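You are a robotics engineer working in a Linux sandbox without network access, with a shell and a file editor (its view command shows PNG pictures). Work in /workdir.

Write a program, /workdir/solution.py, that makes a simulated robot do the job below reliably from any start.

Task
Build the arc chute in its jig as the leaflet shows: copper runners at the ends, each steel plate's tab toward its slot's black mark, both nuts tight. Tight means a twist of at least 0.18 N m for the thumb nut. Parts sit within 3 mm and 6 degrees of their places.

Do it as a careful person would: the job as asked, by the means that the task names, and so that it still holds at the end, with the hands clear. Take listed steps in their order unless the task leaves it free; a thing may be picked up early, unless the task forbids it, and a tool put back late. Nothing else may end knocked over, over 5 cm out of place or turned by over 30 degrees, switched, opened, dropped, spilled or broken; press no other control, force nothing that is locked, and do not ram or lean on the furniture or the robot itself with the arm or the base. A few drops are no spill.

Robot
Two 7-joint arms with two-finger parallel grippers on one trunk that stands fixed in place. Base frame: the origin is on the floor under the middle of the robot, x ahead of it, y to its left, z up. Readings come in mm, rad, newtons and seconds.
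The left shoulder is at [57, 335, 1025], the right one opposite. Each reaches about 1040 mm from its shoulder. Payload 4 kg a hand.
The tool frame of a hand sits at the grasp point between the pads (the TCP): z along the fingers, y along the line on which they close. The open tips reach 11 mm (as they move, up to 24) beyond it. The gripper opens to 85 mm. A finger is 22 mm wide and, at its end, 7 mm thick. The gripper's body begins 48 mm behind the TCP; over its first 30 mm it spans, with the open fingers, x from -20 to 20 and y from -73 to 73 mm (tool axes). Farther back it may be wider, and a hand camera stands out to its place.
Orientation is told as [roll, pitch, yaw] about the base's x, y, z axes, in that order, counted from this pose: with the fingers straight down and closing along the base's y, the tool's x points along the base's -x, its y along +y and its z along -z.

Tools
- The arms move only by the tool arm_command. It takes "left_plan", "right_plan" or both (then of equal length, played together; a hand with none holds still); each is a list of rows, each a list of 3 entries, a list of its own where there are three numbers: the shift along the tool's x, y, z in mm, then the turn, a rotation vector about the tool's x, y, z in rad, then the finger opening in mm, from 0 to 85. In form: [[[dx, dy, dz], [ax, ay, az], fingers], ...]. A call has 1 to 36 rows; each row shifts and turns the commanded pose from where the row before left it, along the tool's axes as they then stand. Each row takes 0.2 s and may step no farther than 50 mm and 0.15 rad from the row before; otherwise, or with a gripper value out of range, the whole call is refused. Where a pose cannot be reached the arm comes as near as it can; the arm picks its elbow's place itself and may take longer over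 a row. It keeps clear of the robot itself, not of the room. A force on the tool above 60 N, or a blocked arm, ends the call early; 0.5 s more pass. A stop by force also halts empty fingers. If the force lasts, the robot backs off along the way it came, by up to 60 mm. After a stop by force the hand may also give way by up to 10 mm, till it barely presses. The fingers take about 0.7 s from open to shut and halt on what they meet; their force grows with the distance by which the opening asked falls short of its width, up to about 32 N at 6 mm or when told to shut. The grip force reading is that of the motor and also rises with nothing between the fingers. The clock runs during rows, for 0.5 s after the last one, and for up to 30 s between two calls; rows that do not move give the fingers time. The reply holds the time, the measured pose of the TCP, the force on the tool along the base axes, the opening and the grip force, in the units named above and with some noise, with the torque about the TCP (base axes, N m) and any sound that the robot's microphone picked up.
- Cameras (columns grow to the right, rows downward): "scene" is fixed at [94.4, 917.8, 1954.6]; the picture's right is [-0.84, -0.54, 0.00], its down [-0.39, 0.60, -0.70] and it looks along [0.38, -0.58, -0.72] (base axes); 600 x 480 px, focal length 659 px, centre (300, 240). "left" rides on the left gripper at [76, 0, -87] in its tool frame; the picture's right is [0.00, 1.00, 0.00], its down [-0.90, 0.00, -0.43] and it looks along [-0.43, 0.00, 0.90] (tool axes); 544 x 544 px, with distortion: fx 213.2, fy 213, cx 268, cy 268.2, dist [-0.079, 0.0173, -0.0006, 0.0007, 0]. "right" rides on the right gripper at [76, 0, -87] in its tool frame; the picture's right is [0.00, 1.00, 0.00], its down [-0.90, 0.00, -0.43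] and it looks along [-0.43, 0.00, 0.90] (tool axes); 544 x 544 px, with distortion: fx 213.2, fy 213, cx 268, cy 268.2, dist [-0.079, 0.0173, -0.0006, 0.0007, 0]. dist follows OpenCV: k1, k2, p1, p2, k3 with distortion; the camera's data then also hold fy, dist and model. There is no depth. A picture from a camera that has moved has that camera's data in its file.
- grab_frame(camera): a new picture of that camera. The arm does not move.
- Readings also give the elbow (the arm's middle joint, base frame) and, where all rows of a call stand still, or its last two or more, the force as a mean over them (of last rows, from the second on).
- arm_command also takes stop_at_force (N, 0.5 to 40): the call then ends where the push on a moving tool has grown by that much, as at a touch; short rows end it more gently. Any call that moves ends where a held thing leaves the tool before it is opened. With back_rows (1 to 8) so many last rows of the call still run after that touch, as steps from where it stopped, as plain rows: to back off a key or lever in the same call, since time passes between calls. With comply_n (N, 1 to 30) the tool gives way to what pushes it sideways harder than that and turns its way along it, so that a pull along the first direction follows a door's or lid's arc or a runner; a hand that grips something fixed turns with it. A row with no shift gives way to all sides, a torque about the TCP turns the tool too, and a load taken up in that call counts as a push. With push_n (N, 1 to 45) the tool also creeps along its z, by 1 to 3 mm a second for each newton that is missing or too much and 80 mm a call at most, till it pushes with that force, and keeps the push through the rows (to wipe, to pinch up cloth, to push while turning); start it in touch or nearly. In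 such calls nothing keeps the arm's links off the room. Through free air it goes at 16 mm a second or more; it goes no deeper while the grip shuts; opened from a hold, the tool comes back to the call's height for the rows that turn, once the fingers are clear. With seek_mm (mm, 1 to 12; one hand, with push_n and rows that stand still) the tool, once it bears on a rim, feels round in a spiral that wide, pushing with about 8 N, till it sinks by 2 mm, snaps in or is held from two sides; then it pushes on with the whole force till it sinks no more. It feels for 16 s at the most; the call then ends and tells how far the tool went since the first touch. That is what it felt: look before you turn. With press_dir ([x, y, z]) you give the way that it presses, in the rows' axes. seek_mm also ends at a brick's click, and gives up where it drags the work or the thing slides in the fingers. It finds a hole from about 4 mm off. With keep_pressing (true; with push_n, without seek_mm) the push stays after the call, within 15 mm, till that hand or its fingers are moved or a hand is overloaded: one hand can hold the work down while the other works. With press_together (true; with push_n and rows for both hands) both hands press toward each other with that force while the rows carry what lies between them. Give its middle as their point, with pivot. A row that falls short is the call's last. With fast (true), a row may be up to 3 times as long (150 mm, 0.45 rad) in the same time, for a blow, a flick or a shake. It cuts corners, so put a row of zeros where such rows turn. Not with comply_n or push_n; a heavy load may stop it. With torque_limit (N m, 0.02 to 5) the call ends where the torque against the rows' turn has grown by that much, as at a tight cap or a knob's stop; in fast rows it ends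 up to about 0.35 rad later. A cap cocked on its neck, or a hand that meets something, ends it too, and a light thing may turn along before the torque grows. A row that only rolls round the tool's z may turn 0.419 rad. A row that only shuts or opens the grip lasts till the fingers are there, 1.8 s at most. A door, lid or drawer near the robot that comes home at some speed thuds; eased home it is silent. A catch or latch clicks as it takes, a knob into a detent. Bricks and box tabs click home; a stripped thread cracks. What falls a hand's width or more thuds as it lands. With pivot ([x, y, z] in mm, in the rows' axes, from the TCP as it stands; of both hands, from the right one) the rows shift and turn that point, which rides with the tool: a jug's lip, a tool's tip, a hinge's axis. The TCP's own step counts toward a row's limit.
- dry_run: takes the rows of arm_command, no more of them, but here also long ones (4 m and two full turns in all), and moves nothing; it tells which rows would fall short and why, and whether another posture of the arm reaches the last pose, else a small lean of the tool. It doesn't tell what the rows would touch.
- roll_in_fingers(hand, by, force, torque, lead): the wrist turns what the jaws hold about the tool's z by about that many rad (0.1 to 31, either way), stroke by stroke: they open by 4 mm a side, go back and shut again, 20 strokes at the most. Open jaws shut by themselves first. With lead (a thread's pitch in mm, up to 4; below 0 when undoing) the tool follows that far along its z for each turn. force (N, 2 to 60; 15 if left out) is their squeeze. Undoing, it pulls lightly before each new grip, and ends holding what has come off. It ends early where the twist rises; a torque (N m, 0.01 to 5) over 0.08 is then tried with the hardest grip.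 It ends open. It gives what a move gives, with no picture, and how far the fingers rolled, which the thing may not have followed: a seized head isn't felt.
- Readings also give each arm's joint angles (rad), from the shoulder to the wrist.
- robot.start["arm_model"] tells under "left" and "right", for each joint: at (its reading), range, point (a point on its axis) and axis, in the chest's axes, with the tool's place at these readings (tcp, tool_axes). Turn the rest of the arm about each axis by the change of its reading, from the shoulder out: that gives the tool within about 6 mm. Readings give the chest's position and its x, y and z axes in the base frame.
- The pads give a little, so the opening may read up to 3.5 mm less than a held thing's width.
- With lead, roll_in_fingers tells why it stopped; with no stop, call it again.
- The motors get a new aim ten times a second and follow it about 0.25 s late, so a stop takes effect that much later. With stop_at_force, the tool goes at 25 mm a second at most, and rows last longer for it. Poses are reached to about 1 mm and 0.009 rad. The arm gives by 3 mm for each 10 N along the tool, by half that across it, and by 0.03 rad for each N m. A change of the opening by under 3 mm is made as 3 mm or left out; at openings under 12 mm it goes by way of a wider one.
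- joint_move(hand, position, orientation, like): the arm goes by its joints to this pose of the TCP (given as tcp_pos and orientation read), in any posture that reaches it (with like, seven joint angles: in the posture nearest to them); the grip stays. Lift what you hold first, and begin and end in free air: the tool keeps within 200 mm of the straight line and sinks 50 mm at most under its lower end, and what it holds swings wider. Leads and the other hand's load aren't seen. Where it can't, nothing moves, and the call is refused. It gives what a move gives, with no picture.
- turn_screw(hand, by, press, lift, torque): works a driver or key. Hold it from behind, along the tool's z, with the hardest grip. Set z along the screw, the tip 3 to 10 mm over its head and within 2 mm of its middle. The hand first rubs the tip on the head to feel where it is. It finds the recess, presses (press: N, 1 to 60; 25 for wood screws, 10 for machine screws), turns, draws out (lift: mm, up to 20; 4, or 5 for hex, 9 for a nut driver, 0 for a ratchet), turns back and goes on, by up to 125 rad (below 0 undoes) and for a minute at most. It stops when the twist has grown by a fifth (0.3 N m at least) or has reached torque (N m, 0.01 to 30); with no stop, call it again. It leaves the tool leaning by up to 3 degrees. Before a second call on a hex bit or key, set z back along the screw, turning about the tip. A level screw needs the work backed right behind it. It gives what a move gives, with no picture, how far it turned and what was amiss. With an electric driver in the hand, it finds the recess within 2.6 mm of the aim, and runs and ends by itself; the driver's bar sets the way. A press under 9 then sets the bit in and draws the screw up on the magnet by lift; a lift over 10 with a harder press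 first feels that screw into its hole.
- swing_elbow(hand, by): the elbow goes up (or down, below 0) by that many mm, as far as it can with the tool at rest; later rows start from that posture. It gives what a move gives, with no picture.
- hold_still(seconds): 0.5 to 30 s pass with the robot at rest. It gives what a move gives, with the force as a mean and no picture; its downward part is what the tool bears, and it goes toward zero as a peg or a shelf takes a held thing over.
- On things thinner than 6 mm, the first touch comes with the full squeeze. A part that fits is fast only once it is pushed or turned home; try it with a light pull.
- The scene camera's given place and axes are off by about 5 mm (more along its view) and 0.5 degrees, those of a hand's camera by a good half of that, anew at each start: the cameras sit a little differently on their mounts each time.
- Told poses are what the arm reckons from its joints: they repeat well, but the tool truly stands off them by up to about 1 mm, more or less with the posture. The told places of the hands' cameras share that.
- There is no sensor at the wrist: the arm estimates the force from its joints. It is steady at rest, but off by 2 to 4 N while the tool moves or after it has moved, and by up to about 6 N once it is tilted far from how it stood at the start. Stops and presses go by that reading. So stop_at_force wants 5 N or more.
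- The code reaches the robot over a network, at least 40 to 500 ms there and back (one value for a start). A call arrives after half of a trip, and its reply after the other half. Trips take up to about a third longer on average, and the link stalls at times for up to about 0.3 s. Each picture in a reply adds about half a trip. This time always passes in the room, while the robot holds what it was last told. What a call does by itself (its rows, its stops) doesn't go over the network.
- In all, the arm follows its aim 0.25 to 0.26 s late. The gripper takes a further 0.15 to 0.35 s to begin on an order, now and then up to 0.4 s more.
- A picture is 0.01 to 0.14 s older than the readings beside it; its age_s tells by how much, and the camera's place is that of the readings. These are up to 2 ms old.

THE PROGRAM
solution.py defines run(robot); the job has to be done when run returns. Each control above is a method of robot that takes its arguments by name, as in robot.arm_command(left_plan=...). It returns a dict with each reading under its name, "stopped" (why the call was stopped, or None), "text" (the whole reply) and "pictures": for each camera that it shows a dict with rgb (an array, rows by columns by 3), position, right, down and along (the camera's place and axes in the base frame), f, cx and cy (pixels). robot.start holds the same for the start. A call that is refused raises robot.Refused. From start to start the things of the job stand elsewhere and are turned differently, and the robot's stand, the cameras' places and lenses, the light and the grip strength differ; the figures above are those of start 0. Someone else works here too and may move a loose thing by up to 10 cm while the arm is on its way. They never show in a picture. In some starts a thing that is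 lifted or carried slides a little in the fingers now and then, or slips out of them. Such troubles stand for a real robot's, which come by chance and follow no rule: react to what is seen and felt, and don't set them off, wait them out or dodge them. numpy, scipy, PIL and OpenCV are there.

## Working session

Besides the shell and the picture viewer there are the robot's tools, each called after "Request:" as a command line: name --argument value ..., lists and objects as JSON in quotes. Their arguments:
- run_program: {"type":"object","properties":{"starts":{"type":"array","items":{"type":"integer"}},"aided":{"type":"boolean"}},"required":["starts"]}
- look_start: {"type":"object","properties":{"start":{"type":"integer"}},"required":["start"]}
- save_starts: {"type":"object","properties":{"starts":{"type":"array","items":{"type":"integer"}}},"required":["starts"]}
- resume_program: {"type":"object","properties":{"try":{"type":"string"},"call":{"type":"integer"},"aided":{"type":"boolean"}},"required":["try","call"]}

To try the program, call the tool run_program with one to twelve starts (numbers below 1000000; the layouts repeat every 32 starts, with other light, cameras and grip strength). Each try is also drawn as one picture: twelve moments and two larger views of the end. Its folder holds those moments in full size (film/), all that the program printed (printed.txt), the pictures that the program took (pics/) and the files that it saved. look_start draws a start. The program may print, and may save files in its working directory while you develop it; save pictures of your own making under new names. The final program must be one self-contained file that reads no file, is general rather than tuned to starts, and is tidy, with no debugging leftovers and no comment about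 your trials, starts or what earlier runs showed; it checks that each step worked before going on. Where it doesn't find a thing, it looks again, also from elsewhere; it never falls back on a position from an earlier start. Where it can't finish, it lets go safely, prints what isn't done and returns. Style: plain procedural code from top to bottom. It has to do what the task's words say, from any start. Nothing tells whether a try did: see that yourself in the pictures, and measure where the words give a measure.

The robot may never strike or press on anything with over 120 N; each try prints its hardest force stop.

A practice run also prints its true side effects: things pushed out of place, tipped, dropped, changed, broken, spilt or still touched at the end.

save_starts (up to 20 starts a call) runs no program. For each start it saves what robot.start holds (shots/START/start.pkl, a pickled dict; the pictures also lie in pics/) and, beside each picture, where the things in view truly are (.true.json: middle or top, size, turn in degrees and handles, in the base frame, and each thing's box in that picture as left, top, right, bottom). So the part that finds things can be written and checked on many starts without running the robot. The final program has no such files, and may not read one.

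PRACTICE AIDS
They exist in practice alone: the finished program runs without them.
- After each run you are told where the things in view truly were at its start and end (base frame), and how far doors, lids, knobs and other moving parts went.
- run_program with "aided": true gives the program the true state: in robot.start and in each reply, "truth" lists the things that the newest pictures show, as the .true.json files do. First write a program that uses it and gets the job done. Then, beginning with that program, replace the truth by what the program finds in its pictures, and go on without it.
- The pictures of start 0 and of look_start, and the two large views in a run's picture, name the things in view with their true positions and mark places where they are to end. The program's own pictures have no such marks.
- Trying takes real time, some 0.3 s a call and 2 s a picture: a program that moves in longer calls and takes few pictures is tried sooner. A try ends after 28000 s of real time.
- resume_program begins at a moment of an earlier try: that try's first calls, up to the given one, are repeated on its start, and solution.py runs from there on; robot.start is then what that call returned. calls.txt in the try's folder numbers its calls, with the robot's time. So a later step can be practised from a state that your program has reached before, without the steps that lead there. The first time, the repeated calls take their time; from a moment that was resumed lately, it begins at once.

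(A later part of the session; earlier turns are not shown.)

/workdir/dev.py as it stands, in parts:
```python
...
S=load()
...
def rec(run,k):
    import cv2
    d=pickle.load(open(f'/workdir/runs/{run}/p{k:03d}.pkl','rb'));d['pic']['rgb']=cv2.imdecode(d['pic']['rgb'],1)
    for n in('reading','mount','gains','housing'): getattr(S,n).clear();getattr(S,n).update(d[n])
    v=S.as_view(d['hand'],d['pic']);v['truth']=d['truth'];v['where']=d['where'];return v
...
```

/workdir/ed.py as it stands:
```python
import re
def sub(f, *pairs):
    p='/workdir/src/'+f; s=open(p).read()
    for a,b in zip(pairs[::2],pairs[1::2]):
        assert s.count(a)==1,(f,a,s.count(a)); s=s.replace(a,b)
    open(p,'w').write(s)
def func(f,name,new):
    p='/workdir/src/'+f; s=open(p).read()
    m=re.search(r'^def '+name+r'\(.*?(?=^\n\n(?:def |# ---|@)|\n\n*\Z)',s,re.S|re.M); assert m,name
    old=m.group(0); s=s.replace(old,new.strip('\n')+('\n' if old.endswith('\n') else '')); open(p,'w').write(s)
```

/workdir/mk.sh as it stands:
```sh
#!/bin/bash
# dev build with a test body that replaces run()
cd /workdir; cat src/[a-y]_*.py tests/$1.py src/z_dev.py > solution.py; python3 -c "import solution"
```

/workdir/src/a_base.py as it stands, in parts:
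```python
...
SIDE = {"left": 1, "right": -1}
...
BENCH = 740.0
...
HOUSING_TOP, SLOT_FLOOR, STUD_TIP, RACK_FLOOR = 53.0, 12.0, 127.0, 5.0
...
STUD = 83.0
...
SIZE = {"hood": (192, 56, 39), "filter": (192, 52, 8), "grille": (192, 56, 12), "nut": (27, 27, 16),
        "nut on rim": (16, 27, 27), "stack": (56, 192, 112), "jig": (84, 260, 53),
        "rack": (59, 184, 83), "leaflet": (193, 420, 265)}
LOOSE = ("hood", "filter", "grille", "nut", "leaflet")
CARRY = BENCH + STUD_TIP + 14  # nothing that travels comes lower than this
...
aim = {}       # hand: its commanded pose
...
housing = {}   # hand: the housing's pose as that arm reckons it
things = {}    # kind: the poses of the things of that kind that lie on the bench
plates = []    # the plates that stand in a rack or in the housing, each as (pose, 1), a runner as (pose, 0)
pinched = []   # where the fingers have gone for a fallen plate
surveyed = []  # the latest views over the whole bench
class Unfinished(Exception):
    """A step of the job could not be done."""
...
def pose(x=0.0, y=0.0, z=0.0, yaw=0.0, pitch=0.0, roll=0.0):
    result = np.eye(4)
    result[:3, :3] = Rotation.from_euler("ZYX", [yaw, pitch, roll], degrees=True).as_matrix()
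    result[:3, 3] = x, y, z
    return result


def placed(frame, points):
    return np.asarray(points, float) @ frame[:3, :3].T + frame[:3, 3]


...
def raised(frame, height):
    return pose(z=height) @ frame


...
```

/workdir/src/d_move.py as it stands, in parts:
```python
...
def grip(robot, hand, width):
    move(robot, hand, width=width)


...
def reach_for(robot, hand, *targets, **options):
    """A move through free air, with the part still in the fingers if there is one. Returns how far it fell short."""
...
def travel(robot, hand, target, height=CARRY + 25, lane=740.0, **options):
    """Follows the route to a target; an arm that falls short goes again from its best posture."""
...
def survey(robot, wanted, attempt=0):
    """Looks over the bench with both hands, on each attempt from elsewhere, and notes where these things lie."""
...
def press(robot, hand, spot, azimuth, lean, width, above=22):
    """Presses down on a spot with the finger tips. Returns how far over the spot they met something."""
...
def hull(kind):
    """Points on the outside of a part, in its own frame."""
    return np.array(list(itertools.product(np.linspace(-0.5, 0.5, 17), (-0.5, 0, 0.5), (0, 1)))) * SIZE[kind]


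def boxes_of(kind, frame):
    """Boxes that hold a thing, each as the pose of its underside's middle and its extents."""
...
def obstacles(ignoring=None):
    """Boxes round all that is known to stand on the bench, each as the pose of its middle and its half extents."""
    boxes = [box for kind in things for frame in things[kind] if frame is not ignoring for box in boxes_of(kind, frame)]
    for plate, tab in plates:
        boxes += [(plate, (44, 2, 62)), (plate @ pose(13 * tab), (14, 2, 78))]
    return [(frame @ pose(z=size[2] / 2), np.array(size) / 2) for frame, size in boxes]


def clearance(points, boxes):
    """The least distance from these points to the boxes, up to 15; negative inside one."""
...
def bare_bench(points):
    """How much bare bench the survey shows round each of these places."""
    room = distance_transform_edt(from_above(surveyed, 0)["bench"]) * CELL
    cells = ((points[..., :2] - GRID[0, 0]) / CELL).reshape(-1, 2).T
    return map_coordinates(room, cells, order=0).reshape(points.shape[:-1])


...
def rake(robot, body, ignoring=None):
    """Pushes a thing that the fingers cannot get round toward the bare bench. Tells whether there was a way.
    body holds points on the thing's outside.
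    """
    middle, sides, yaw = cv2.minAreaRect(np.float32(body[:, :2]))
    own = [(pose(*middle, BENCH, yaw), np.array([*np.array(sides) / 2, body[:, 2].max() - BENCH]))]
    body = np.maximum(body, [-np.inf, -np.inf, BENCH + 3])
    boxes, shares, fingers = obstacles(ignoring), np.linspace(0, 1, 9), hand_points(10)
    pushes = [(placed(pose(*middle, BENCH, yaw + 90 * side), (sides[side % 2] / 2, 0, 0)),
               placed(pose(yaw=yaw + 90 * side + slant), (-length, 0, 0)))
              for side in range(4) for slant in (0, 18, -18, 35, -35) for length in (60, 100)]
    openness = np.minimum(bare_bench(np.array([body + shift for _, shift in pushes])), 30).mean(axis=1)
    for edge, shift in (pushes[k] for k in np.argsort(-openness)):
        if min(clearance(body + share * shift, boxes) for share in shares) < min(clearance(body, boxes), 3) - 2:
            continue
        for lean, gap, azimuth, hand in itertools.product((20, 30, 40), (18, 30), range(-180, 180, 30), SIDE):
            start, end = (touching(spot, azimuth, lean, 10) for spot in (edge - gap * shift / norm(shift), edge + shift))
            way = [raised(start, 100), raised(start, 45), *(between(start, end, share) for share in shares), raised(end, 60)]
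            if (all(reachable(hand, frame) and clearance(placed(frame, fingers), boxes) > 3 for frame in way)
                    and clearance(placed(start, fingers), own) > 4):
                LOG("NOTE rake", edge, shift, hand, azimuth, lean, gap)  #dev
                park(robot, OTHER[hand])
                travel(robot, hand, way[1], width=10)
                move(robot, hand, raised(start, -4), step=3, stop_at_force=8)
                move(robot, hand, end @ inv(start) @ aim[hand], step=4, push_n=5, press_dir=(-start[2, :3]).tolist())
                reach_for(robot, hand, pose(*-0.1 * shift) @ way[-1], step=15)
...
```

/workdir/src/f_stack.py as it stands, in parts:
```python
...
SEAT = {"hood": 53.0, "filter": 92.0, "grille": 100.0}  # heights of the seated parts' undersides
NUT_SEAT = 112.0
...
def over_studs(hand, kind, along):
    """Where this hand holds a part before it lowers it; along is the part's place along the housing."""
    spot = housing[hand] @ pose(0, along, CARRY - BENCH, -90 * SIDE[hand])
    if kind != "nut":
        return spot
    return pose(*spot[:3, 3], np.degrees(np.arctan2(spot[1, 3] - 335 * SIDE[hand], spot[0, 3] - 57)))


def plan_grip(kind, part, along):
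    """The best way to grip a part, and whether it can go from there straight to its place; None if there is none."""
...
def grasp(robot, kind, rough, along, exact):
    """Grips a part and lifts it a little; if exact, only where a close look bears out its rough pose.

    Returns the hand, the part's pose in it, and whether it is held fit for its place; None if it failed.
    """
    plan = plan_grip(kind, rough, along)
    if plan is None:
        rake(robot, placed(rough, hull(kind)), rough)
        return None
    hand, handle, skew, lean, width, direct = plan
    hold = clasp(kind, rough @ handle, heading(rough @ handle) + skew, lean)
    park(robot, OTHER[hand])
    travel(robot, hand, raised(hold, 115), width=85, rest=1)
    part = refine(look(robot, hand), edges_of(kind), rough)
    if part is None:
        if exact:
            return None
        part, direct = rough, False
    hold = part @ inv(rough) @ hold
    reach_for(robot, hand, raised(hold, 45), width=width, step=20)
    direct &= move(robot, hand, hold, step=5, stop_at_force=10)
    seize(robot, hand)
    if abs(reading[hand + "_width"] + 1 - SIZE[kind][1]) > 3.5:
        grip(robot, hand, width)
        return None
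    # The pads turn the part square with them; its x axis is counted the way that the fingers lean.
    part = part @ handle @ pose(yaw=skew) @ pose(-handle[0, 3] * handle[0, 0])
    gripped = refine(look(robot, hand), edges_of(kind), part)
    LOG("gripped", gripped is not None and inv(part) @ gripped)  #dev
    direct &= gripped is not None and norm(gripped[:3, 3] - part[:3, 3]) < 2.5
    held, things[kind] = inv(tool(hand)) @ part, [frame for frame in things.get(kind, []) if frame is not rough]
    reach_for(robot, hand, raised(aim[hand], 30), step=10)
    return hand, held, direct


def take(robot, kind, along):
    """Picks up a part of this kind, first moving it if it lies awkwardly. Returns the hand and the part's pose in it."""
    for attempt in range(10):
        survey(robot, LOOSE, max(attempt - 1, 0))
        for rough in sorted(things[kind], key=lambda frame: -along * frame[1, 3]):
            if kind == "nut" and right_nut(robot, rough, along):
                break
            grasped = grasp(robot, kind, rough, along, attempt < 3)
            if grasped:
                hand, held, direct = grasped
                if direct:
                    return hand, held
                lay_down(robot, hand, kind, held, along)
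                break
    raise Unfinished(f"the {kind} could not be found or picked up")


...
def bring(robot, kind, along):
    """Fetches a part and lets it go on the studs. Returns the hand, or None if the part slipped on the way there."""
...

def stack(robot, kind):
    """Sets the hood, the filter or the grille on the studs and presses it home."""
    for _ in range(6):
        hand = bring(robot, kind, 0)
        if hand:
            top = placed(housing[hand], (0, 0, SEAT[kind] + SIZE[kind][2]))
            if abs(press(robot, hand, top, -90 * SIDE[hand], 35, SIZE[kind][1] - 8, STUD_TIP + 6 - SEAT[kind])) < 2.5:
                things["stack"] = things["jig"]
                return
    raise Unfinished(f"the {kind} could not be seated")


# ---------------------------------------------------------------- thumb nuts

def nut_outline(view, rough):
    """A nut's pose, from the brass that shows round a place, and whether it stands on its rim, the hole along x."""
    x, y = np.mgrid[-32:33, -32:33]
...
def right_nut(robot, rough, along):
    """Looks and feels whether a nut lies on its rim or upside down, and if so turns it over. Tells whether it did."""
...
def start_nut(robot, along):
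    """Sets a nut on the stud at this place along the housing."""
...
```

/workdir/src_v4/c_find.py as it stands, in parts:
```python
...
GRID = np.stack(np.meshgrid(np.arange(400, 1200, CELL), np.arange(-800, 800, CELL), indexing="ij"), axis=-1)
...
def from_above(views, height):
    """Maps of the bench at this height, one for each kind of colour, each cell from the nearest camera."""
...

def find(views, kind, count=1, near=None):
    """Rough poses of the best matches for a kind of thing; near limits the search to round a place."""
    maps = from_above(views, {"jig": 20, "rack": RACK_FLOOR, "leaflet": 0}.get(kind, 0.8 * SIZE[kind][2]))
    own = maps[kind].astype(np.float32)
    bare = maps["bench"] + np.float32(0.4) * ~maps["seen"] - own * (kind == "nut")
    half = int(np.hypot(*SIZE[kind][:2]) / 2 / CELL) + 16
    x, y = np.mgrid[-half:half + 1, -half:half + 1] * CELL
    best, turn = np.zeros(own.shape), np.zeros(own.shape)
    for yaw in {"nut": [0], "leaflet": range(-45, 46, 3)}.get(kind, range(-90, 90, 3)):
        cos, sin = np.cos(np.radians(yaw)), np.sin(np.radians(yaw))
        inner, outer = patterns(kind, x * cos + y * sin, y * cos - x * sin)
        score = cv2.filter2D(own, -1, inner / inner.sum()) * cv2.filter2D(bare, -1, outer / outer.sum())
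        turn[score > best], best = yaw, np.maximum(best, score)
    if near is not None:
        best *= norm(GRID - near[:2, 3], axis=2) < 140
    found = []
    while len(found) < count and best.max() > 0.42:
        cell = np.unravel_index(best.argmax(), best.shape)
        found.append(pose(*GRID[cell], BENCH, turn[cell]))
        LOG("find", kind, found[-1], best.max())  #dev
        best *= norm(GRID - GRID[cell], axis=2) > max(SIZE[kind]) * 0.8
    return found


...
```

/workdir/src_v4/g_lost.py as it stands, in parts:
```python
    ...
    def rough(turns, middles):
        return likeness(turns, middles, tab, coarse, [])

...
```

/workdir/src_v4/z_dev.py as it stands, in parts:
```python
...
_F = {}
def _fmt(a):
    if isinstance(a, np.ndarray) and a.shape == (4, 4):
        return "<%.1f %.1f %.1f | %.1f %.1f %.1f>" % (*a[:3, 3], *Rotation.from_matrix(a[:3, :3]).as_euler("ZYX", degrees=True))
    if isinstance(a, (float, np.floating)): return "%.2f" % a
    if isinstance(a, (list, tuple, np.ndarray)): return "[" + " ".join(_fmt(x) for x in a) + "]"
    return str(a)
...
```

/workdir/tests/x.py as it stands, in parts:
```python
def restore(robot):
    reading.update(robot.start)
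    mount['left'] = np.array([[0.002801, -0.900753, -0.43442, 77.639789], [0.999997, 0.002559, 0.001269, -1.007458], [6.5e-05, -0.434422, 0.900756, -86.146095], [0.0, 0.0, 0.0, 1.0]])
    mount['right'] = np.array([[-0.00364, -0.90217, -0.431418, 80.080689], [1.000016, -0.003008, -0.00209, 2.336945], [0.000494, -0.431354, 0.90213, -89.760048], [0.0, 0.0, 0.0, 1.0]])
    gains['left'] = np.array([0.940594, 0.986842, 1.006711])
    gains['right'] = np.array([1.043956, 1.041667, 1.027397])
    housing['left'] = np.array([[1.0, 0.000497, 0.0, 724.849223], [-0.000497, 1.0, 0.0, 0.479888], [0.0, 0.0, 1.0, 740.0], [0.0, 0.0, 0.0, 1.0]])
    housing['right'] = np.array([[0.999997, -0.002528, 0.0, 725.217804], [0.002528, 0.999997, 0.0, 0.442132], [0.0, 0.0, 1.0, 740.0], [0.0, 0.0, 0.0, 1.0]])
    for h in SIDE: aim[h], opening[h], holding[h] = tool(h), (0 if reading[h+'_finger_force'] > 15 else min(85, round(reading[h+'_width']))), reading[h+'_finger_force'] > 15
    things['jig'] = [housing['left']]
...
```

Request:
resume_program --try "032_start104" --call 54 --aided true

```text
start 104: the program ran to its end; ended at 367 s after 107 calls; force stops 0; side effects: none; picture: runs/036_start104/film.png
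truly, at the start (base frame, mm): arc runner middle [750.0, 345.0, 784.0], turned -90.0 degrees; splitter plate middle [750.0, 323.0, 784.0], turned -90.0 degrees; splitter plate middle [750.0, 301.0, 784.0], turned -90.0 degrees; splitter plate middle [750.0, 281.0, 784.0], turned -90.0 degrees; splitter plate middle [750.0, 259.0, 784.0], turned -90.0 degrees; splitter plate middle [750.0, 237.0, 784.0], turned -90.0 degrees; splitter plate middle [750.0, 215.0, 784.0], turned -90.0 degrees; splitter plate middle [750.0, -213.0, 784.0], turned -90.0 degrees; splitter plate middle [750.0, -235.0, 784.0], turned -90.0 degrees; splitter plate middle [750.0, -257.0, 784.0], turned -90.0 degrees; splitter plate middle [750.0, -281.0, 784.0], turned -90.0 degrees; splitter plate middle [750.0, -301.0, 784.0], turned -90.0 degrees; splitter plate middle [750.0, -325.0, 784.0], turned -90.0 degrees; arc runner middle [750.0, -345.0, 784.0], turned -90.0 degrees; chute hood middle [651.0, 320.0, 759.0], turned -72.0 degrees; flame filter middle [608.0, -429.0, 744.0], turned -52.0 degrees
truly, at the end (base frame, mm): arc runner middle [750.0, 345.0, 784.0], turned -90.0 degrees; splitter plate middle [750.0, 323.0, 784.0], turned -90.0 degrees; splitter plate middle [750.0, 301.0, 784.0], turned -90.0 degrees; splitter plate middle [750.0, 281.0, 784.0], turned -90.0 degrees; splitter plate middle [750.0, 259.0, 784.0], turned -90.0 degrees; splitter plate middle [750.0, 237.0, 784.0], turned -90.0 degrees; splitter plate middle [750.0, 215.0, 784.0], turned -90.0 degrees; splitter plate middle [750.0, -213.0, 784.0], turned -90.0 degrees; splitter plate middle [750.0, -235.0, 784.0], turned -90.0 degrees; splitter plate middle [750.0, -257.0, 784.0], turned -90.0 degrees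; splitter plate middle [750.0, -281.0, 784.0], turned -90.0 degrees; splitter plate middle [750.0, -301.0, 784.0], turned -90.0 degrees; splitter plate middle [750.0, -325.0, 784.0], turned -90.0 degrees; arc runner middle [725.0, -65.0, 791.0], turned 90.0 degrees; chute hood middle [651.0, 320.0, 759.0], turned -72.0 degrees; flame filter middle [608.0, -429.0, 744.0], turned -52.0 degrees
lost
True
```

```bash
cd /workdir; python3 rep.py 036 s
```

```text
== 036_start104 107 t367
   press -0.3 | strokes  | grips 0.1 -0.1
   16 found <724 -165 741 | -86 0 -90> 1.71
   16 pickup inf None
   48 found <724 -165 741 | -86 0 -90> 1.72
   48 pickup 72.74 [right <715 -150 756 | -86 16 180> 76 2 [-20 0 31] 62]
   58 odd {'heard': 'thud'}
   78 found <582 -223 741 | -84 0 -90> 1.37
   78 pickup 16.48 [right <571 -224 756 | 5 0 180> 58 0 [0 0 28] 44]
```

```bash
cd /workdir; sed -i 's/^    restore(robot)$/    restore(robot); pinched.extend([np.array([724, -165, 741.])] * 2)/' tests/x.py; cat >> tests/x.py <<'EOF'
def make_room(robot, place): return False
EOF
./mk.sh x
```

```text
(no output)
```

Request:
resume_program --try "032_start104" --call 54 --aided true

```text
start 104: the program ran to its end; ended at 220 s after 40 calls; force stops 0; side effects: none; picture: runs/037_start104/film.png
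truly, at the start (base frame, mm): arc runner middle [750.0, 345.0, 784.0], turned -90.0 degrees; splitter plate middle [750.0, 323.0, 784.0], turned -90.0 degrees; splitter plate middle [750.0, 301.0, 784.0], turned -90.0 degrees; splitter plate middle [750.0, 281.0, 784.0], turned -90.0 degrees; splitter plate middle [750.0, 259.0, 784.0], turned -90.0 degrees; splitter plate middle [750.0, 237.0, 784.0], turned -90.0 degrees; splitter plate middle [750.0, 215.0, 784.0], turned -90.0 degrees; splitter plate middle [750.0, -213.0, 784.0], turned -90.0 degrees; splitter plate middle [750.0, -235.0, 784.0], turned -90.0 degrees; splitter plate middle [750.0, -257.0, 784.0], turned -90.0 degrees; splitter plate middle [750.0, -281.0, 784.0], turned -90.0 degrees; splitter plate middle [750.0, -301.0, 784.0], turned -90.0 degrees; splitter plate middle [750.0, -325.0, 784.0], turned -90.0 degrees; arc runner middle [750.0, -345.0, 784.0], turned -90.0 degrees; chute hood middle [651.0, 320.0, 759.0], turned -72.0 degrees; flame filter middle [608.0, -429.0, 744.0], turned -52.0 degrees
truly, at the end (base frame, mm): arc runner middle [750.0, 345.0, 784.0], turned -90.0 degrees; splitter plate middle [750.0, 323.0, 784.0], turned -90.0 degrees; splitter plate middle [750.0, 301.0, 784.0], turned -90.0 degrees; splitter plate middle [750.0, 281.0, 784.0], turned -90.0 degrees; splitter plate middle [750.0, 259.0, 784.0], turned -90.0 degrees; splitter plate middle [750.0, 237.0, 784.0], turned -90.0 degrees; splitter plate middle [750.0, 215.0, 784.0], turned -90.0 degrees; splitter plate middle [750.0, -215.0, 784.0], turned -90.0 degrees; splitter plate middle [750.0, -235.0, 784.0], turned -90.0 degrees; splitter plate middle [750.0, -257.0, 784.0], turned -90.0 degrees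; splitter plate middle [750.0, -281.0, 784.0], turned -90.0 degrees; splitter plate middle [750.0, -301.0, 784.0], turned -90.0 degrees; splitter plate middle [750.0, -325.0, 784.0], turned -90.0 degrees; arc runner middle [782.0, -164.0, 741.0], turned 147.0 degrees; chute hood middle [651.0, 320.0, 759.0], turned -72.0 degrees; flame filter middle [608.0, -429.0, 744.0], turned -52.0 degrees
rs cannot get at it")
<run_path>.Unfinished: a fallen plate lies where the fingers cannot get at it
```

```bash
cd /workdir; python3 rep.py 037 s; grep " rake\|>rake" runs/037_start104/log.txt | cut -c1-180
```

```text
== 037_start104 39 t220
   press | strokes  | grips 
   16 found <724 -165 741 | -86 0 -90> 1.72
   16 pickup inf None
   16 pickup 87.87 [right <715 -150 758 | 93 -16 180> 69.00 2 [-20 0 31] 62]
   16 NOTE rake [685.06 -167.62 740.00] [59.89 3.68 0.00] right 0 20 18
   20 t179 r recover_plate>rake <669 -169 766 | -0 -20 180> w 10 STOP the force on the tool changed by as much as was asked;
   39 found <783 -163 741 | -87 -0 -90> 1.71
   39 pickup inf None
   39 pickup inf None
   39 Traceback (most recent call last):
# NOTE rake [685.06 -167.62 740.00] [59.89 3.68 0.00] right 0 20 18
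18 t171 l recover_plate>rake>park>travel>reach_for <470.5 450.0 1079.8 | 0.1 -24.7 179.8> w 85.3 F [-0.7, 0.8, 1.6] Tz 0.0 J-0.5,0.0,-0.1,1.8,-0.2,0.9,0.5  
19 t175 r recover_plate>rake>travel>reach_for <669.4 -169.1 811.4 | -0.2 -20.2 180.0> w 10.4 F [0.4, 1.9, 1.1] Tz -0.11 J0.3,0.8,0.0,1.5,0.2,0.5,-0.5  
20 t179 r recover_plate>rake <669.2 -169.6 766.7 | -0.1 -20.0 180.0> w 10.4 F [-1.1, 0.5, 1.9] Tz -0.05 J0.3,0.9,0.0,1.6,0.2,0.4,-0.5  STOP stopped in row 17 (right hand): the forc
21 t184 r recover_plate>rake <747.5 -165.0 768.1 | -0.1 -19.8 -179.9> w 10.4 F [-2.1, 0.6, 5.2] Tz 0.04 J0.3,1.0,-0.0,1.2,0.2,0.6,-0.4  
22 t186 r recover_plate>rake>reach_for <740.5 -163.6 823.5 | -0.1 -19.9 -179.9> w 10.4 F [0.2, 1.8, -0.2] Tz -0.14 J0.3,0.9,-0.0,1.2,0.2,0.7,-0.4  
23 t186 r recover_plate>rake>reach_for <742.1 -164.1 825.5 | -0.1 -19.9 -179.9> w 10.4 F [0.1, 1.1, 0.4] Tz -0.19 J0.3,0.9,-0.0,1.2,0.2,0.7,-0.4  
```

```bash
cd /workdir; python3 - <<'EOF'
from ed import *
sub('d_move.py','''for length in (60, 100)]
    openness = np.minimum(bare_bench(np.array([body + shift for _, shift in pushes])), 30).mean(axis=1)
    for edge, shift in (pushes[k] for k in np.argsort(-openness)):
        if min(clearance(body + share * shift, boxes) for share in shares) < min(clearance(body, boxes), 3) - 2:
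            continue
''','''for length in (60, 100)]
    ends = np.array([body + shift for _, shift in pushes])
    merit = np.minimum(bare_bench(ends), 30).mean(axis=1) - 0.1 * abs(ends[..., 0].mean(axis=1) - 610)
    for edge, shift in (pushes[k] for k in np.argsort(-merit)):
        room = min(clearance(body + share * shift, boxes) for share in shares)
        if room < min(clearance(body, boxes), 3) - 2 or not 550 < middle[0] + shift[0] < max(middle[0], 720):
            continue
''')
sub('c_find.py','''def find(views, kind, count=1, near=None):
    """Rough poses of the best matches for a kind of thing; near limits the search to round a place."""''','''def find(views, kind, count=1):
    """Rough poses of the best matches for a kind of thing."""''','''    if near is not None:
        best *= norm(GRID - near[:2, 3], axis=2) < 140
''','')
EOF
grep -n "^4[5-7][0-9] " -A2 runs/032_start103/log.txt | cut -c1-190 | head -70
```

```text
586:450 t1052 r stack>bring>bring>take>grasp>park>travel>reach_for <470.8 -450.5 1078.9 | -0.2 -25.1 -179.6> w 85.2 F [-0.3, 0.2, -0.5] Tz -0.15 J-0.5,0.0,-0.1,1.8,-0.2,0.9,0.5  
587:451 t1057 l stack>bring>bring>take>grasp>travel>reach_for <606.0 -17.6 878.5 | -80.9 -35.1 179.9> w 85.2 F [0.8, 1.6, 0.6] Tz -0.12 J-0.1,1.0,-0.8,1.4,0.2,0.6,0.9  
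588:452 PIC p060 left stack>bring>bring>take>grasp
589-# refine [0.53 -1.75 1.02] 1.00
590:453 t1059 l stack>bring>bring>take>grasp>reach_for <604.2 -18.4 807.9 | -79.9 -35.0 179.7> w 78.4 F [1.8, 1.7, 0.3] Tz -0.18 J-0.1,1.1,-0.8,1.5,0.2,0.5,0.9  
591:454 t1062 l stack>bring>bring>take>grasp <603.8 -17.5 762.5 | -80.2 -34.8 -179.7> w 78.4 F [1.4, 1.3, 1.1] Tz -0.16 J-0.1,1.1,-0.7,1.5,0.3,0.4,1.0  
592:455 t1063 l stack>bring>bring>take>grasp>seize>grip <604.8 -17.3 763.1 | -80.3 -34.8 -179.6> w 56.0 F [1.5, 1.8, 4.1] Tz -0.35 J-0.1,1.1,-0.7,1.5,0.3,0.4,1.0  
593:456 PIC p061 left stack>bring>bring>take>grasp
594-# refine [0.19 0.50 -0.08] 0.98
595-# gripped <0.2 0.5 0.0 | -0.1 0.0 0.0>
596:457 t1065 l stack>bring>bring>take>grasp>reach_for <603.8 -17.3 792.8 | -80.1 -34.8 -179.8> w 56.0 F [2.7, -0.1, -1.1] Tz -0.35 J-0.1,1.1,-0.8,1.5,0.2,0.4,0.9  
597-# carry grille 30
598:458 t1067 l stack>bring>bring>thread>carry_part>travel>reach_for <624.3 7.9 793.3 | -90.3 -34.8 -179.9> w 56.0 F [1.1, 0.7, 0.8] Tz -0.15 J-0.1,1.2,-0.9,1.3,0.3,0.7,1.2  
599-# SABOTAGE
600:459 t1071 l stack>bring>bring>thread>travel>reach_for <725.0 8.0 904.1 | -90.0 -35.0 -179.6> w 0.0 F [1.3, 1.0, 0.9] Tz -0.15 J-0.0,1.2,-0.9,0.7,0.2,1.2,1.2  STOP the held thing left the
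601-# LOST grille <725.0 8.0 904.1 | -90.0 -35.0 -179.6>
602:460 t1073 l stack>bring>bring>grip <725.0 8.0 904.2 | -90.0 -35.0 -179.6> w 70.4 F [1.3, 0.9, 0.9] Tz -0.14 J-0.0,1.2,-0.9,0.7,0.2,1.2,1.2  
603:461 t1074 l stack>bring>bring>reach_for <725.1 7.6 954.6 | -90.0 -35.0 -179.6> w 70.4 F [0.9, 0.8, 1.0] Tz -0.03 J0.0,1.2,-0.9,0.6,0.2,1.3,1.2  
604:462 t1076 l stack>press>travel>reach_for <724.2 2.0 908.5 | -90.4 -34.9 -179.8> w 48.4 F [1.1, 1.9, 1.5] Tz -0.14 J0.0,1.2,-0.9,0.6,0.2,1.2,1.2  
605:463 t1080 l stack>press <725.2 1.3 872.7 | -90.1 -35.1 -179.6> w 48.4 F [2.2, 0.1, 5.3] Tz -0.08 J-0.0,1.2,-0.9,0.7,0.3,1.2,1.2  
606-# pressed [724.46 -1.10 852.00] True -2.79
607:464 t1080 l stack>press>reach_for <723.7 2.1 929.7 | -89.9 -34.8 180.0> w 48.4 F [1.1, 1.3, 0.1] Tz -0.15 J0.0,1.2,-0.9,0.6,0.2,1.3,1.2  
608:465 t1081 l stack>press>reach_for <723.6 1.9 931.0 | -89.9 -34.9 179.9> w 48.4 F [0.6, 1.4, 0.8] Tz -0.09 J0.0,1.2,-0.9,0.6,0.2,1.3,1.2  
609:466 t1086 l stack>bring>bring>take>survey>park>travel>reach_for <511.9 270.6 1080.8 | -0.0 -25.0 179.9> w 85.2 F [3.1, 2.4, -2.7] Tz -0.25 J-0.2,0.1,-0.4,1.8,0.1,0.9,-0.3  
610:467 t1087 l stack>bring>bring>take>survey>park>travel>reach_for <510.7 269.9 1080.0 | 0.0 -24.9 179.9> w 85.2 F [3.1, 3.2, -2.2] Tz -0.24 J-0.2,0.1,-0.4,1.8,0.1,0.9,-0.3  
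611:468 t1090 r stack>bring>bring>take>survey>park>travel>reach_for <510.0 -269.6 1080.3 | -0.2 -25.1 -179.7> w 85.2 F [-0.9, -0.1, 0.2] Tz -0.01 J-0.2,0.1,-0.4,1.8,0.1,0.9,-0.3  
612:469 PIC p062 left stack>bring>bring>take>survey
613:470 PIC p063 right stack>bring>bring>take>survey
614-# find nut <687.5 410.0 740.0 | 0.0 0.0 0.0> 1.00
615-# find nut <817.5 -345.0 740.0 | 0.0 0.0 0.0> 1.00
--
617:471 t1097 l stack>bring>bring>take>survey>park>travel>reach_for <510.6 271.0 1080.1 | 0.0 -24.9 179.9> w 85.2 F [3.4, 3.0, -2.5] Tz -0.2 J-0.2,0.1,-0.4,1.8,0.1,0.9,-0.3  
618:472 t1098 r stack>bring>bring>take>survey>park>travel>reach_for <510.1 -269.6 1080.1 | -0.2 -25.1 -179.6> w 85.2 F [-0.8, -0.2, 0.3] Tz 0.0 J-0.2,0.1,-0.4,1.8,0.1,0.9,-0.3  
619:473 PIC p064 left stack>bring>bring>take>survey
620:474 PIC p065 right stack>bring>bring>take>survey
621-# find nut <687.5 410.0 740.0 | 0.0 0.0 0.0> 1.00
622-# find nut <817.5 -345.0 740.0 | 0.0 0.0 0.0> 1.00
--
624:475 t1107 l stack>bring>bring>take>survey>park>travel>reach_for <620.0 419.8 1080.5 | 0.0 -24.9 179.8> w 85.2 F [2.0, 2.0, -2.9] Tz -0.2 J-0.5,0.3,-0.4,1.4,0.1,0.9,0.1  
625:476 t1110 r stack>bring>bring>take>survey>park>travel>reach_for <620.5 -419.3 1079.6 | 0.1 -24.9 179.6> w 85.2 F [-0.6, 0.2, 0.4] Tz -0.02 J-0.4,0.3,-0.3,1.4,0.0,0.9,0.1  
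626:477 PIC p066 left stack>bring>bring>take>survey
627:478 PIC p067 right stack>bring>bring>take>survey
628-# find nut <687.5 412.5 740.0 | 0.0 0.0 0.0> 1.00
629-# find nut <817.5 -345.0 740.0 | 0.0 0.0 0.0> 1.00
--
631:479 t1119 l stack>bring>bring>take>survey>park>travel>reach_for <639.6 179.7 1078.2 | -0.2 -24.7 -179.6> w 85.2 F [1.4, 1.0, -2.0] Tz -0.08 J0.1,0.4,-0.3,1.3,0.3,1.0,-0.5  
632-480 t1120 l stack>bring>bring>take>survey>park>travel>reach_for <640.6 180.1 1079.9 | -0.1 -25.4 -179.9> w 85.2 F [1.9, 2.2, -2.3] Tz -0.29 J0.1,0.4,-0.3,1.3,0.3,1.0,-0.5  
633-481 t1123 r stack>bring>bring>take>survey>park>travel>reach_for <639.3 -180.2 1080.3 | 0.2 -24.8 180.0> w 85.2 F [-0.8, -1.0, -1.0] Tz 0.03 J0.2,0.4,-0.2,1.3,0.3,1.0,-0.5  
```

```bash
cd /workdir; python3 - <<'EOF'
from ed import *
sub('c_find.py','''def find(views, kind, count=1):
    """Rough poses of the best matches for a kind of thing."""
    maps = from_above(views, {"jig": 20, "rack": RACK_FLOOR, "leaflet": 0}.get(kind, 0.8 * SIZE[kind][2]))
    own = maps[kind].astype(np.float32)
    bare = maps["bench"] + np.float32(0.4) * ~maps["seen"] - own * (kind == "nut")
''','''def find(views, kind, count=1, level=0):
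    """Rough poses of the best matches for a kind of thing, on the bench or at a level over the housing."""
    maps = from_above(views, level + {"jig": 20, "rack": RACK_FLOOR, "leaflet": 0}.get(kind, 0.8 * SIZE[kind][2]))
    own = maps[kind].astype(np.float32)
    bare = maps["bench"] + np.float32(0.4) * ~maps["seen"] - own * (kind == "nut")
    if level:
        own *= np.all(abs(GRID - housing["left"][:2, 3]) < [100, 150], axis=2)
        bare = 1 - own
''','found.append(pose(*GRID[cell], BENCH, turn[cell]))','found.append(pose(*GRID[cell], BENCH + level, turn[cell]))')
EOF
cat > t4.py <<'EOF'
from dev import *
import re
def pair(run,k): return [rec(run,k),rec(run,k+1)]
for k in (62,66,68):
    print(k); S.find(pair('032_start103',k),'grille',level=100)
for run in ('032_start100','032_start102','032_start105'):
    L=open(f'runs/{run}/log.txt').read()
    ks=[int(m.group(1)) for m in re.finditer(r'PIC p(\d+) left (stack|start_nut)\S*survey',L)]
    for k in ks:
        v=pair(run,k); print(run,k,[(t['name'] if 'name' in t else t) for t in []],v[0]['where'][:9])
        for kind,l in (('hood',53),('hood',90),('filter',92),('grille',100),('nut',112)):
            S._F['echo']=0; f=S.find(v,kind,2 if kind=='nut' else 1,level=l)
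            if f: print('    ',kind,l,S._fmt(f))
EOF
python3 t4.py
```

```text
62
# find grille <742.5 2.5 840.0 | -78.0 0.0 0.0> 0.77
66
# find grille <742.5 5.0 840.0 | -78.0 0.0 0.0> 0.87
68
# find grille <745.0 2.5 840.0 | -78.0 0.0 0.0> 0.72
032_start100 56 [] stack>bri
     grille 100 [<700.0 -2.5 840.0 | -87.0 0.0 0.0>]
     nut 112 [<817.5 -42.5 852.0 | 0.0 0.0 0.0> <817.5 67.5 852.0 | 0.0 0.0 0.0>]
032_start100 61 [] stack>bri
     hood 53 [<725.0 0.0 793.0 | -90.0 0.0 0.0>]
     hood 90 [<705.0 27.5 830.0 | -90.0 0.0 0.0>]
     nut 112 [<817.5 -42.5 852.0 | 0.0 0.0 0.0> <817.5 67.5 852.0 | 0.0 0.0 0.0>]
032_start100 65 [] stack>bri
     hood 53 [<725.0 0.0 793.0 | -90.0 0.0 0.0>]
     hood 90 [<705.0 27.5 830.0 | -90.0 0.0 0.0>]
     nut 112 [<817.5 -40.0 852.0 | 0.0 0.0 0.0> <817.5 70.0 852.0 | 0.0 0.0 0.0>]
032_start100 69 [] stack>bri
     hood 53 [<725.0 0.0 793.0 | -90.0 0.0 0.0>]
     hood 90 [<705.0 27.5 830.0 | -90.0 0.0 0.0>]
     nut 112 [<817.5 70.0 852.0 | 0.0 0.0 0.0> <817.5 -42.5 852.0 | 0.0 0.0 0.0>]
032_start100 74 [] stack>bri
     hood 53 [<717.5 -12.5 793.0 | -90.0 0.0 0.0>]
     hood 90 [<702.5 -27.5 830.0 | -90.0 0.0 0.0>]
     filter 92 [<725.0 0.0 832.0 | -90.0 0.0 0.0>]
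     nut 112 [<817.5 -42.5 852.0 | 0.0 0.0 0.0> <817.5 67.5 852.0 | 0.0 0.0 0.0>]
032_start100 79 [] start_nut
     hood 53 [<717.5 -12.5 793.0 | -90.0 0.0 0.0>]
     hood 90 [<702.5 -27.5 830.0 | -90.0 0.0 0.0>]
     grille 100 [<725.0 0.0 840.0 | -90.0 0.0 0.0>]
     nut 112 [<817.5 67.5 852.0 | 0.0 0.0 0.0> <820.0 -42.5 852.0 | 0.0 0.0 0.0>]
032_start100 84 [] start_nut
     hood 53 [<717.5 -12.5 793.0 | -90.0 0.0 0.0>]
     hood 90 [<702.5 30.0 830.0 | -90.0 0.0 0.0>]
     grille 100 [<725.0 0.0 840.0 | -90.0 0.0 0.0>]
     nut 112 [<817.5 -42.5 852.0 | 0.0 0.0 0.0> <817.5 67.5 852.0 | 0.0 0.0 0.0>]
032_start100 91 [] start_nut
     hood 53 [<717.5 -12.5 793.0 | -90.0 0.0 0.0>]
     hood 90 [<702.5 30.0 830.0 | -90.0 0.0 0.0>]
     grille 100 [<725.0 0.0 840.0 | -90.0 0.0 0.0>]
     nut 112 [<727.5 77.5 852.0 | 0.0 0.0 0.0> <817.5 -42.5 852.0 | 0.0 0.0 0.0>]
032_start100 96 [] start_nut
     hood 53 [<715.0 -12.5 793.0 | -90.0 0.0 0.0>]
     hood 90 [<702.5 -30.0 830.0 | -90.0 0.0 0.0>]
     grille 100 [<722.5 0.0 840.0 | -90.0 0.0 0.0>]
     nut 112 [<730.0 80.0 852.0 | 0.0 0.0 0.0> <817.5 67.5 852.0 | 0.0 0.0 0.0>]
032_start100 101 [] start_nut
     hood 53 [<717.5 -12.5 793.0 | -90.0 0.0 0.0>]
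     hood 90 [<702.5 30.0 830.0 | -90.0 0.0 0.0>]
     grille 100 [<722.5 0.0 840.0 | -90.0 0.0 0.0>]
     nut 112 [<727.5 77.5 852.0 | 0.0 0.0 0.0> <817.5 -42.5 852.0 | 0.0 0.0 0.0>]
032_start100 106 [] start_nut
     grille 100 [<727.5 0.0 840.0 | -90.0 0.0 0.0>]
     nut 112 [<727.5 75.0 852.0 | 0.0 0.0 0.0> <712.5 122.5 852.0 | 0.0 0.0 0.0>]
032_start102 80 [] stack>bri
     grille 100 [<780.0 -125.0 840.0 | 81.0 0.0 0.0>]
     nut 112 [<762.5 -187.5 852.0 | 0.0 0.0 0.0> <785.0 40.0 852.0 | 0.0 0.0 0.0>]
032_start102 85 [] stack>bri
     hood 53 [<727.5 -52.5 793.0 | -90.0 0.0 0.0>]
     hood 90 [<705.0 -17.5 830.0 | -90.0 0.0 0.0>]
     nut 112 [<785.0 40.0 852.0 | 0.0 0.0 0.0> <762.5 -187.5 852.0 | 0.0 0.0 0.0>]
032_start102 89 [] stack>bri
     hood 53 [<727.5 -52.5 793.0 | -90.0 0.0 0.0>]
     hood 90 [<705.0 -17.5 830.0 | -90.0 0.0 0.0>]
     nut 112 [<782.5 42.5 852.0 | 0.0 0.0 0.0> <762.5 -187.5 852.0 | 0.0 0.0 0.0>]
032_start102 94 [] stack>bri
     hood 53 [<717.5 -35.0 793.0 | -90.0 0.0 0.0>]
     hood 90 [<702.5 -15.0 830.0 | -90.0 0.0 0.0>]
     filter 92 [<725.0 -50.0 832.0 | -90.0 0.0 0.0>]
     grille 100 [<782.5 -125.0 840.0 | 78.0 0.0 0.0>]
     nut 112 [<762.5 -187.5 852.0 | 0.0 0.0 0.0> <785.0 40.0 852.0 | 0.0 0.0 0.0>]
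032_start102 98 [] stack>bri
     hood 53 [<717.5 -32.5 793.0 | -90.0 0.0 0.0>]
     hood 90 [<702.5 -15.0 830.0 | -90.0 0.0 0.0>]
     filter 92 [<725.0 -50.0 832.0 | -90.0 0.0 0.0>]
     grille 100 [<782.5 -125.0 840.0 | 78.0 0.0 0.0>]
     nut 112 [<785.0 40.0 852.0 | 0.0 0.0 0.0> <762.5 -187.5 852.0 | 0.0 0.0 0.0>]
032_start102 103 [] start_nut
     hood 53 [<717.5 -35.0 793.0 | -90.0 0.0 0.0>]
     hood 90 [<702.5 -15.0 830.0 | -90.0 0.0 0.0>]
     grille 100 [<722.5 -50.0 840.0 | -90.0 0.0 0.0>]
     nut 112 [<762.5 -187.5 852.0 | 0.0 0.0 0.0> <785.0 40.0 852.0 | 0.0 0.0 0.0>]
032_start102 110 [] start_nut
     hood 53 [<717.5 -32.5 793.0 | -90.0 0.0 0.0>]
     hood 90 [<702.5 -15.0 830.0 | -90.0 0.0 0.0>]
     grille 100 [<722.5 -50.0 840.0 | -90.0 0.0 0.0>]
     nut 112 [<727.5 27.5 852.0 | 0.0 0.0 0.0> <762.5 -187.5 852.0 | 0.0 0.0 0.0>]
032_start102 112 [] start_nut
     hood 53 [<717.5 -35.0 793.0 | -90.0 0.0 0.0>]
     hood 90 [<702.5 -15.0 830.0 | -90.0 0.0 0.0>]
     grille 100 [<722.5 -50.0 840.0 | -90.0 0.0 0.0>]
     nut 112 [<725.0 27.5 852.0 | 0.0 0.0 0.0> <762.5 -187.5 852.0 | 0.0 0.0 0.0>]
032_start102 114 [] start_nut
     grille 100 [<725.0 -52.5 840.0 | 87.0 0.0 0.0>]
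     nut 112 [<725.0 25.0 852.0 | 0.0 0.0 0.0> <805.0 70.0 852.0 | 0.0 0.0 0.0>]
032_start102 119 [] start_nut
     hood 53 [<717.5 -35.0 793.0 | -90.0 0.0 0.0>]
     hood 90 [<702.5 -15.0 830.0 | -90.0 0.0 0.0>]
     grille 100 [<725.0 -50.0 840.0 | -90.0 0.0 0.0>]
     nut 112 [<727.5 27.5 852.0 | 0.0 0.0 0.0> <762.5 -187.5 852.0 | 0.0 0.0 0.0>]
032_start102 124 [] start_nut
     hood 53 [<717.5 -35.0 793.0 | -90.0 0.0 0.0>]
     hood 90 [<702.5 -15.0 830.0 | -90.0 0.0 0.0>]
     grille 100 [<722.5 -50.0 840.0 | -90.0 0.0 0.0>]
     nut 112 [<727.5 27.5 852.0 | 0.0 0.0 0.0> <762.5 -187.5 852.0 | 0.0 0.0 0.0>]
032_start102 129 [] start_nut
     grille 100 [<725.0 -50.0 840.0 | -87.0 0.0 0.0>]
     nut 112 [<725.0 25.0 852.0 | 0.0 0.0 0.0> <805.0 70.0 852.0 | 0.0 0.0 0.0>]
032_start105 72 [] stack>bri
     nut 112 [<772.5 -135.0 852.0 | 0.0 0.0 0.0> <770.0 95.0 852.0 | 0.0 0.0 0.0>]
032_start105 76 [] stack>bri
     nut 112 [<770.0 -135.0 852.0 | 0.0 0.0 0.0> <770.0 95.0 852.0 | 0.0 0.0 0.0>]
032_start105 79 [] stack>bri
     grille 100 [<782.5 -22.5 840.0 | 87.0 0.0 0.0>]
     nut 112 [<770.0 -135.0 852.0 | 0.0 0.0 0.0> <770.0 95.0 852.0 | 0.0 0.0 0.0>]
032_start105 82 [] stack>bri
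     nut 112 [<790.0 122.5 852.0 | 0.0 0.0 0.0> <787.5 -45.0 852.0 | 0.0 0.0 0.0>]
032_start105 85 [] stack>bri
     nut 112 [<797.5 -117.5 852.0 | 0.0 0.0 0.0> <795.0 77.5 852.0 | 0.0 0.0 0.0>]
032_start105 87 [] stack>bri
     grille 100 [<700.0 -2.5 840.0 | 87.0 0.0 0.0>]
     nut 112 [<762.5 122.5 852.0 | 0.0 0.0 0.0> <757.5 -45.0 852.0 | 0.0 0.0 0.0>]
032_start105 91 [] stack>bri
     nut 112 [<772.5 -135.0 852.0 | 0.0 0.0 0.0> <770.0 95.0 852.0 | 0.0 0.0 0.0>]
032_start105 96 [] stack>bri
     hood 53 [<725.0 0.0 793.0 | -90.0 0.0 0.0>]
     hood 90 [<705.0 27.5 830.0 | -90.0 0.0 0.0>]
     grille 100 [<782.5 -20.0 840.0 | 87.0 0.0 0.0>]
     nut 112 [<770.0 -137.5 852.0 | 0.0 0.0 0.0> <770.0 95.0 852.0 | 0.0 0.0 0.0>]
032_start105 100 [] stack>bri
     hood 53 [<725.0 0.0 793.0 | -90.0 0.0 0.0>]
     hood 90 [<705.0 27.5 830.0 | -90.0 0.0 0.0>]
     nut 112 [<770.0 -137.5 852.0 | 0.0 0.0 0.0> <770.0 95.0 852.0 | 0.0 0.0 0.0>]
032_start105 103 [] stack>bri
     hood 53 [<725.0 0.0 793.0 | -90.0 0.0 0.0>]
     hood 90 [<705.0 27.5 830.0 | -90.0 0.0 0.0>]
     nut 112 [<772.5 -135.0 852.0 | 0.0 0.0 0.0> <767.5 -15.0 852.0 | 0.0 0.0 0.0>]
032_start105 106 [] stack>bri
     hood 53 [<725.0 12.5 793.0 | -90.0 0.0 0.0>]
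     hood 90 [<717.5 -52.5 830.0 | 87.0 0.0 0.0>]
     filter 92 [<640.0 52.5 832.0 | 84.0 0.0 0.0>]
     nut 112 [<637.5 -45.0 852.0 | 0.0 0.0 0.0> <640.0 -137.5 852.0 | 0.0 0.0 0.0>]
032_start105 109 [] stack>bri
     hood 53 [<725.0 0.0 793.0 | -90.0 0.0 0.0>]
     hood 90 [<720.0 2.5 830.0 | -87.0 0.0 0.0>]
     filter 92 [<642.5 -15.0 832.0 | -84.0 0.0 0.0>]
     nut 112 [<795.0 77.5 852.0 | 0.0 0.0 0.0> <797.5 -117.5 852.0 | 0.0 0.0 0.0>]
032_start105 113 [] stack>bri
     hood 53 [<725.0 10.0 793.0 | -90.0 0.0 0.0>]
     hood 90 [<700.0 -50.0 830.0 | -90.0 0.0 0.0>]
     grille 100 [<777.5 -52.5 840.0 | 87.0 0.0 0.0>]
     nut 112 [<762.5 122.5 852.0 | 0.0 0.0 0.0> <760.0 -45.0 852.0 | 0.0 0.0 0.0>]
032_start105 118 [] stack>bri
     filter 92 [<725.0 0.0 832.0 | -90.0 0.0 0.0>]
     nut 112 [<770.0 -135.0 852.0 | 0.0 0.0 0.0> <767.5 -12.5 852.0 | 0.0 0.0 0.0>]
032_start105 122 [] stack>bri
     hood 53 [<717.5 -12.5 793.0 | -90.0 0.0 0.0>]
     filter 92 [<725.0 0.0 832.0 | -90.0 0.0 0.0>]
     nut 112 [<772.5 -135.0 852.0 | 0.0 0.0 0.0> <772.5 92.5 852.0 | 0.0 0.0 0.0>]
032_start105 127 [] start_nut
     hood 53 [<717.5 20.0 793.0 | 87.0 0.0 0.0>]
     hood 90 [<702.5 30.0 830.0 | -90.0 0.0 0.0>]
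     grille 100 [<722.5 0.0 840.0 | -90.0 0.0 0.0>]
     nut 112 [<772.5 -135.0 852.0 | 0.0 0.0 0.0> <770.0 95.0 852.0 | 0.0 0.0 0.0>]
032_start105 132 [] start_nut
     hood 53 [<717.5 -10.0 793.0 | -90.0 0.0 0.0>]
     hood 90 [<702.5 -27.5 830.0 | -90.0 0.0 0.0>]
     grille 100 [<722.5 0.0 840.0 | -90.0 0.0 0.0>]
     nut 112 [<770.0 -135.0 852.0 | 0.0 0.0 0.0> <772.5 92.5 852.0 | 0.0 0.0 0.0>]
032_start105 139 [] start_nut
     hood 53 [<717.5 -12.5 793.0 | -90.0 0.0 0.0>]
     hood 90 [<702.5 -27.5 830.0 | -90.0 0.0 0.0>]
     grille 100 [<722.5 0.0 840.0 | -90.0 0.0 0.0>]
     nut 112 [<725.0 77.5 852.0 | 0.0 0.0 0.0> <770.0 -135.0 852.0 | 0.0 0.0 0.0>]
032_start105 144 [] start_nut
     hood 53 [<717.5 -12.5 793.0 | -90.0 0.0 0.0>]
     hood 90 [<702.5 27.5 830.0 | -90.0 0.0 0.0>]
     grille 100 [<722.5 0.0 840.0 | -90.0 0.0 0.0>]
     nut 112 [<727.5 77.5 852.0 | 0.0 0.0 0.0> <772.5 -135.0 852.0 | 0.0 0.0 0.0>]
```

```bash
cd /workdir; python3 - <<'EOF'
from ed import *
sub('c_find.py','''        own *= np.all(abs(GRID - housing["left"][:2, 3]) < [100, 150], axis=2)
        bare = 1 - own
''','''        bare = 1 - own
''','''    found = []
    while len(found) < count''','''    if level:
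        best *= np.all(abs(GRID - housing["left"][:2, 3]) < [32, 96], axis=2)
    found = []
    while len(found) < count''')
sub('a_base.py','''"nut on rim": (16, 27, 27), "stack": (56, 192, 112), "jig": (84, 260, 53),
        "rack"''','''"nut on rim": (16, 27, 27), "jig": (84, 260, 53), "rack"''','''pinched = [] ''','''stacked = []   # the parts that are seated on the studs, each as its pose and its extents
pinched = [] ''')
sub('d_move.py','''for box in boxes_of(kind, frame)]
    for plate, tab in plates:''','''for box in boxes_of(kind, frame)]
    boxes += stacked
    for plate, tab in plates:''')
sub('f_stack.py','''    plan = plan_grip(kind, rough, along)
    if plan is None:
        rake(robot, placed(rough, hull(kind)), rough)
        return None
''','''    plan, aloft = plan_grip(kind, rough, along), rough[2, 3] > BENCH
    if plan is None:
        if not aloft:
            rake(robot, placed(rough, hull(kind)), rough)
        return None
''','''        if exact:
            return None
''','''        if exact or aloft:
            return None
''','''    reach_for(robot, hand, raised(aim[hand], 30), step=10)
    return hand, held, direct
''','''    reach_for(robot, hand, raised(aim[hand], CARRY - part[2, 3] if aloft else 30), step=10)
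    return hand, held, direct and not aloft
''','''        for rough in sorted(things[kind], key=lambda frame: -along * frame[1, 3]):
            if kind == "nut" and right_nut(robot, rough, along):
''','''        for rough in sorted(things[kind], key=lambda frame: -along * frame[1, 3]) or fallen_on_top(kind, along):
            if kind == "nut" and rough[2, 3] == BENCH and right_nut(robot, rough, along):
''','''def take(robot, kind, along):''','''def fallen_on_top(kind, along):
    """Where the survey shows this kind of part on what is built so far, apart from the nut on the other stud."""
    other = placed(housing["left"], (0, -along, 0))
    found = find(surveyed, kind, 2, SEAT.get(kind, NUT_SEAT))
    return [frame for frame in found if kind != "nut" or norm(frame[:2, 3] - other[:2]) > 15]


def take(robot, kind, along):''')
func('f_stack.py','stack','''
def stack(robot, kind):
    """Sets the hood, the filter or the grille on the studs and presses it home."""
    _, width, height = SIZE[kind]
    for _ in range(6):
        hand = bring(robot, kind, 0)
        if hand is None:
            continue
        seat = housing[hand] @ pose(z=SEAT[kind], yaw=90)
        proud = press(robot, hand, placed(seat, (0, 0, height)), -90 * SIDE[hand], 35, width - 8, STUD_TIP + 6 - SEAT[kind])
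        survey(robot, ())
        if abs(proud) < 2.5 and all(norm(part[:2, 3] - seat[:2, 3]) < 10 for part in fallen_on_top(kind, 0)):
            stacked.append((seat, SIZE[kind]))
            return
    raise Unfinished(f"the {kind} could not be seated")
''')
EOF
sed -i 's/fallen_on_top/on_top/g' src/f_stack.py; grep -n '"stack"' src/*.py; sed -n '/^SIZE/,/^LOOSE/p' src/a_base.py
python3 state.py 032_start103 63 > tests/x.py; cat >> tests/x.py <<'EOF'
def run(robot):
    restore(robot)
    stacked[:] = [(housing["left"] @ pose(z=SEAT[k], yaw=90), SIZE[k]) for k in ("hood", "filter")]
    survey(robot, ("rack", *LOOSE))
    stack(robot, "grille")
    # nut dropped on top of the grille
    hand, held = take(robot, "nut", STUD)
    spot = over_studs(hand, "nut", 45)
    travel(robot, hand, spot @ inv(held)); reach_for(robot, hand, raised(aim[hand], -22)); grip(robot, hand, 40); reach_for(robot, hand, raised(aim[hand], 50))
    start_nut(robot, -STUD); start_nut(robot, STUD)
EOF
./mk.sh x
```

```text
SIZE = {"hood": (192, 56, 39), "filter": (192, 52, 8), "grille": (192, 56, 12), "nut": (27, 27, 16),
        "nut on rim": (16, 27, 27), "jig": (84, 260, 53), "rack": (59, 184, 83), "leaflet": (193, 420, 265)}
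LOOSE = ("hood", "filter", "grille", "nut", "leaflet")
```

Request:
resume_program --try "032_start103" --call 470 --aided true

```text
start 103: the program ran to its end; ended at 1375 s after 148 calls; force stops 0; side effects: none; picture: runs/038_start103/film.png
truly, at the start (base frame, mm): arc runner middle [750.0, 345.0, 784.0], turned -90.0 degrees; splitter plate middle [750.0, 323.0, 784.0], turned -90.0 degrees; splitter plate middle [750.0, 301.0, 784.0], turned -90.0 degrees; splitter plate middle [750.0, 281.0, 784.0], turned -90.0 degrees; splitter plate middle [750.0, 259.0, 784.0], turned -90.0 degrees; splitter plate middle [750.0, 237.0, 784.0], turned -90.0 degrees; splitter plate middle [750.0, 215.0, 784.0], turned -90.0 degrees; splitter plate middle [750.0, -213.0, 784.0], turned -90.0 degrees; splitter plate middle [750.0, -235.0, 784.0], turned -90.0 degrees; splitter plate middle [750.0, -257.0, 784.0], turned -90.0 degrees; splitter plate middle [750.0, -281.0, 784.0], turned -90.0 degrees; splitter plate middle [750.0, -301.0, 784.0], turned -90.0 degrees; splitter plate middle [750.0, -325.0, 784.0], turned -90.0 degrees; arc runner middle [750.0, -345.0, 784.0], turned -90.0 degrees; chute hood middle [608.0, 276.0, 759.0], turned 49.0 degrees; flame filter middle [604.0, -320.0, 744.0], turned 131.0 degrees
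truly, at the end (base frame, mm): chute hood middle [726.0, 0.0, 812.0], turned -90.0 degrees; flame filter middle [726.0, -1.0, 836.0], turned -90.0 degrees; vent grille middle [725.0, -1.0, 846.0], turned -90.0 degrees; thumb nut middle [725.0, 83.0, 866.0], turned -48.0 degrees; thumb nut middle [725.0, -83.0, 866.0], turned 128.0 degrees; chute housing middle [725.0, 0.0, 807.0], turned -90.0 degrees; leaflet middle [928.0, 118.0, 873.0], turned -86.0 degrees
```

```bash
cd /workdir; python3 rep.py 038 s
```

```text
== 038_start103 147 t1375
   press 0.1 -0.2 0.0 0.0 | strokes  | grips 0.5 -0.4, 0.5 0.5, 1.3 0.0, -0.2 0.3, -0.1 0.4, -0.3 1.1
```

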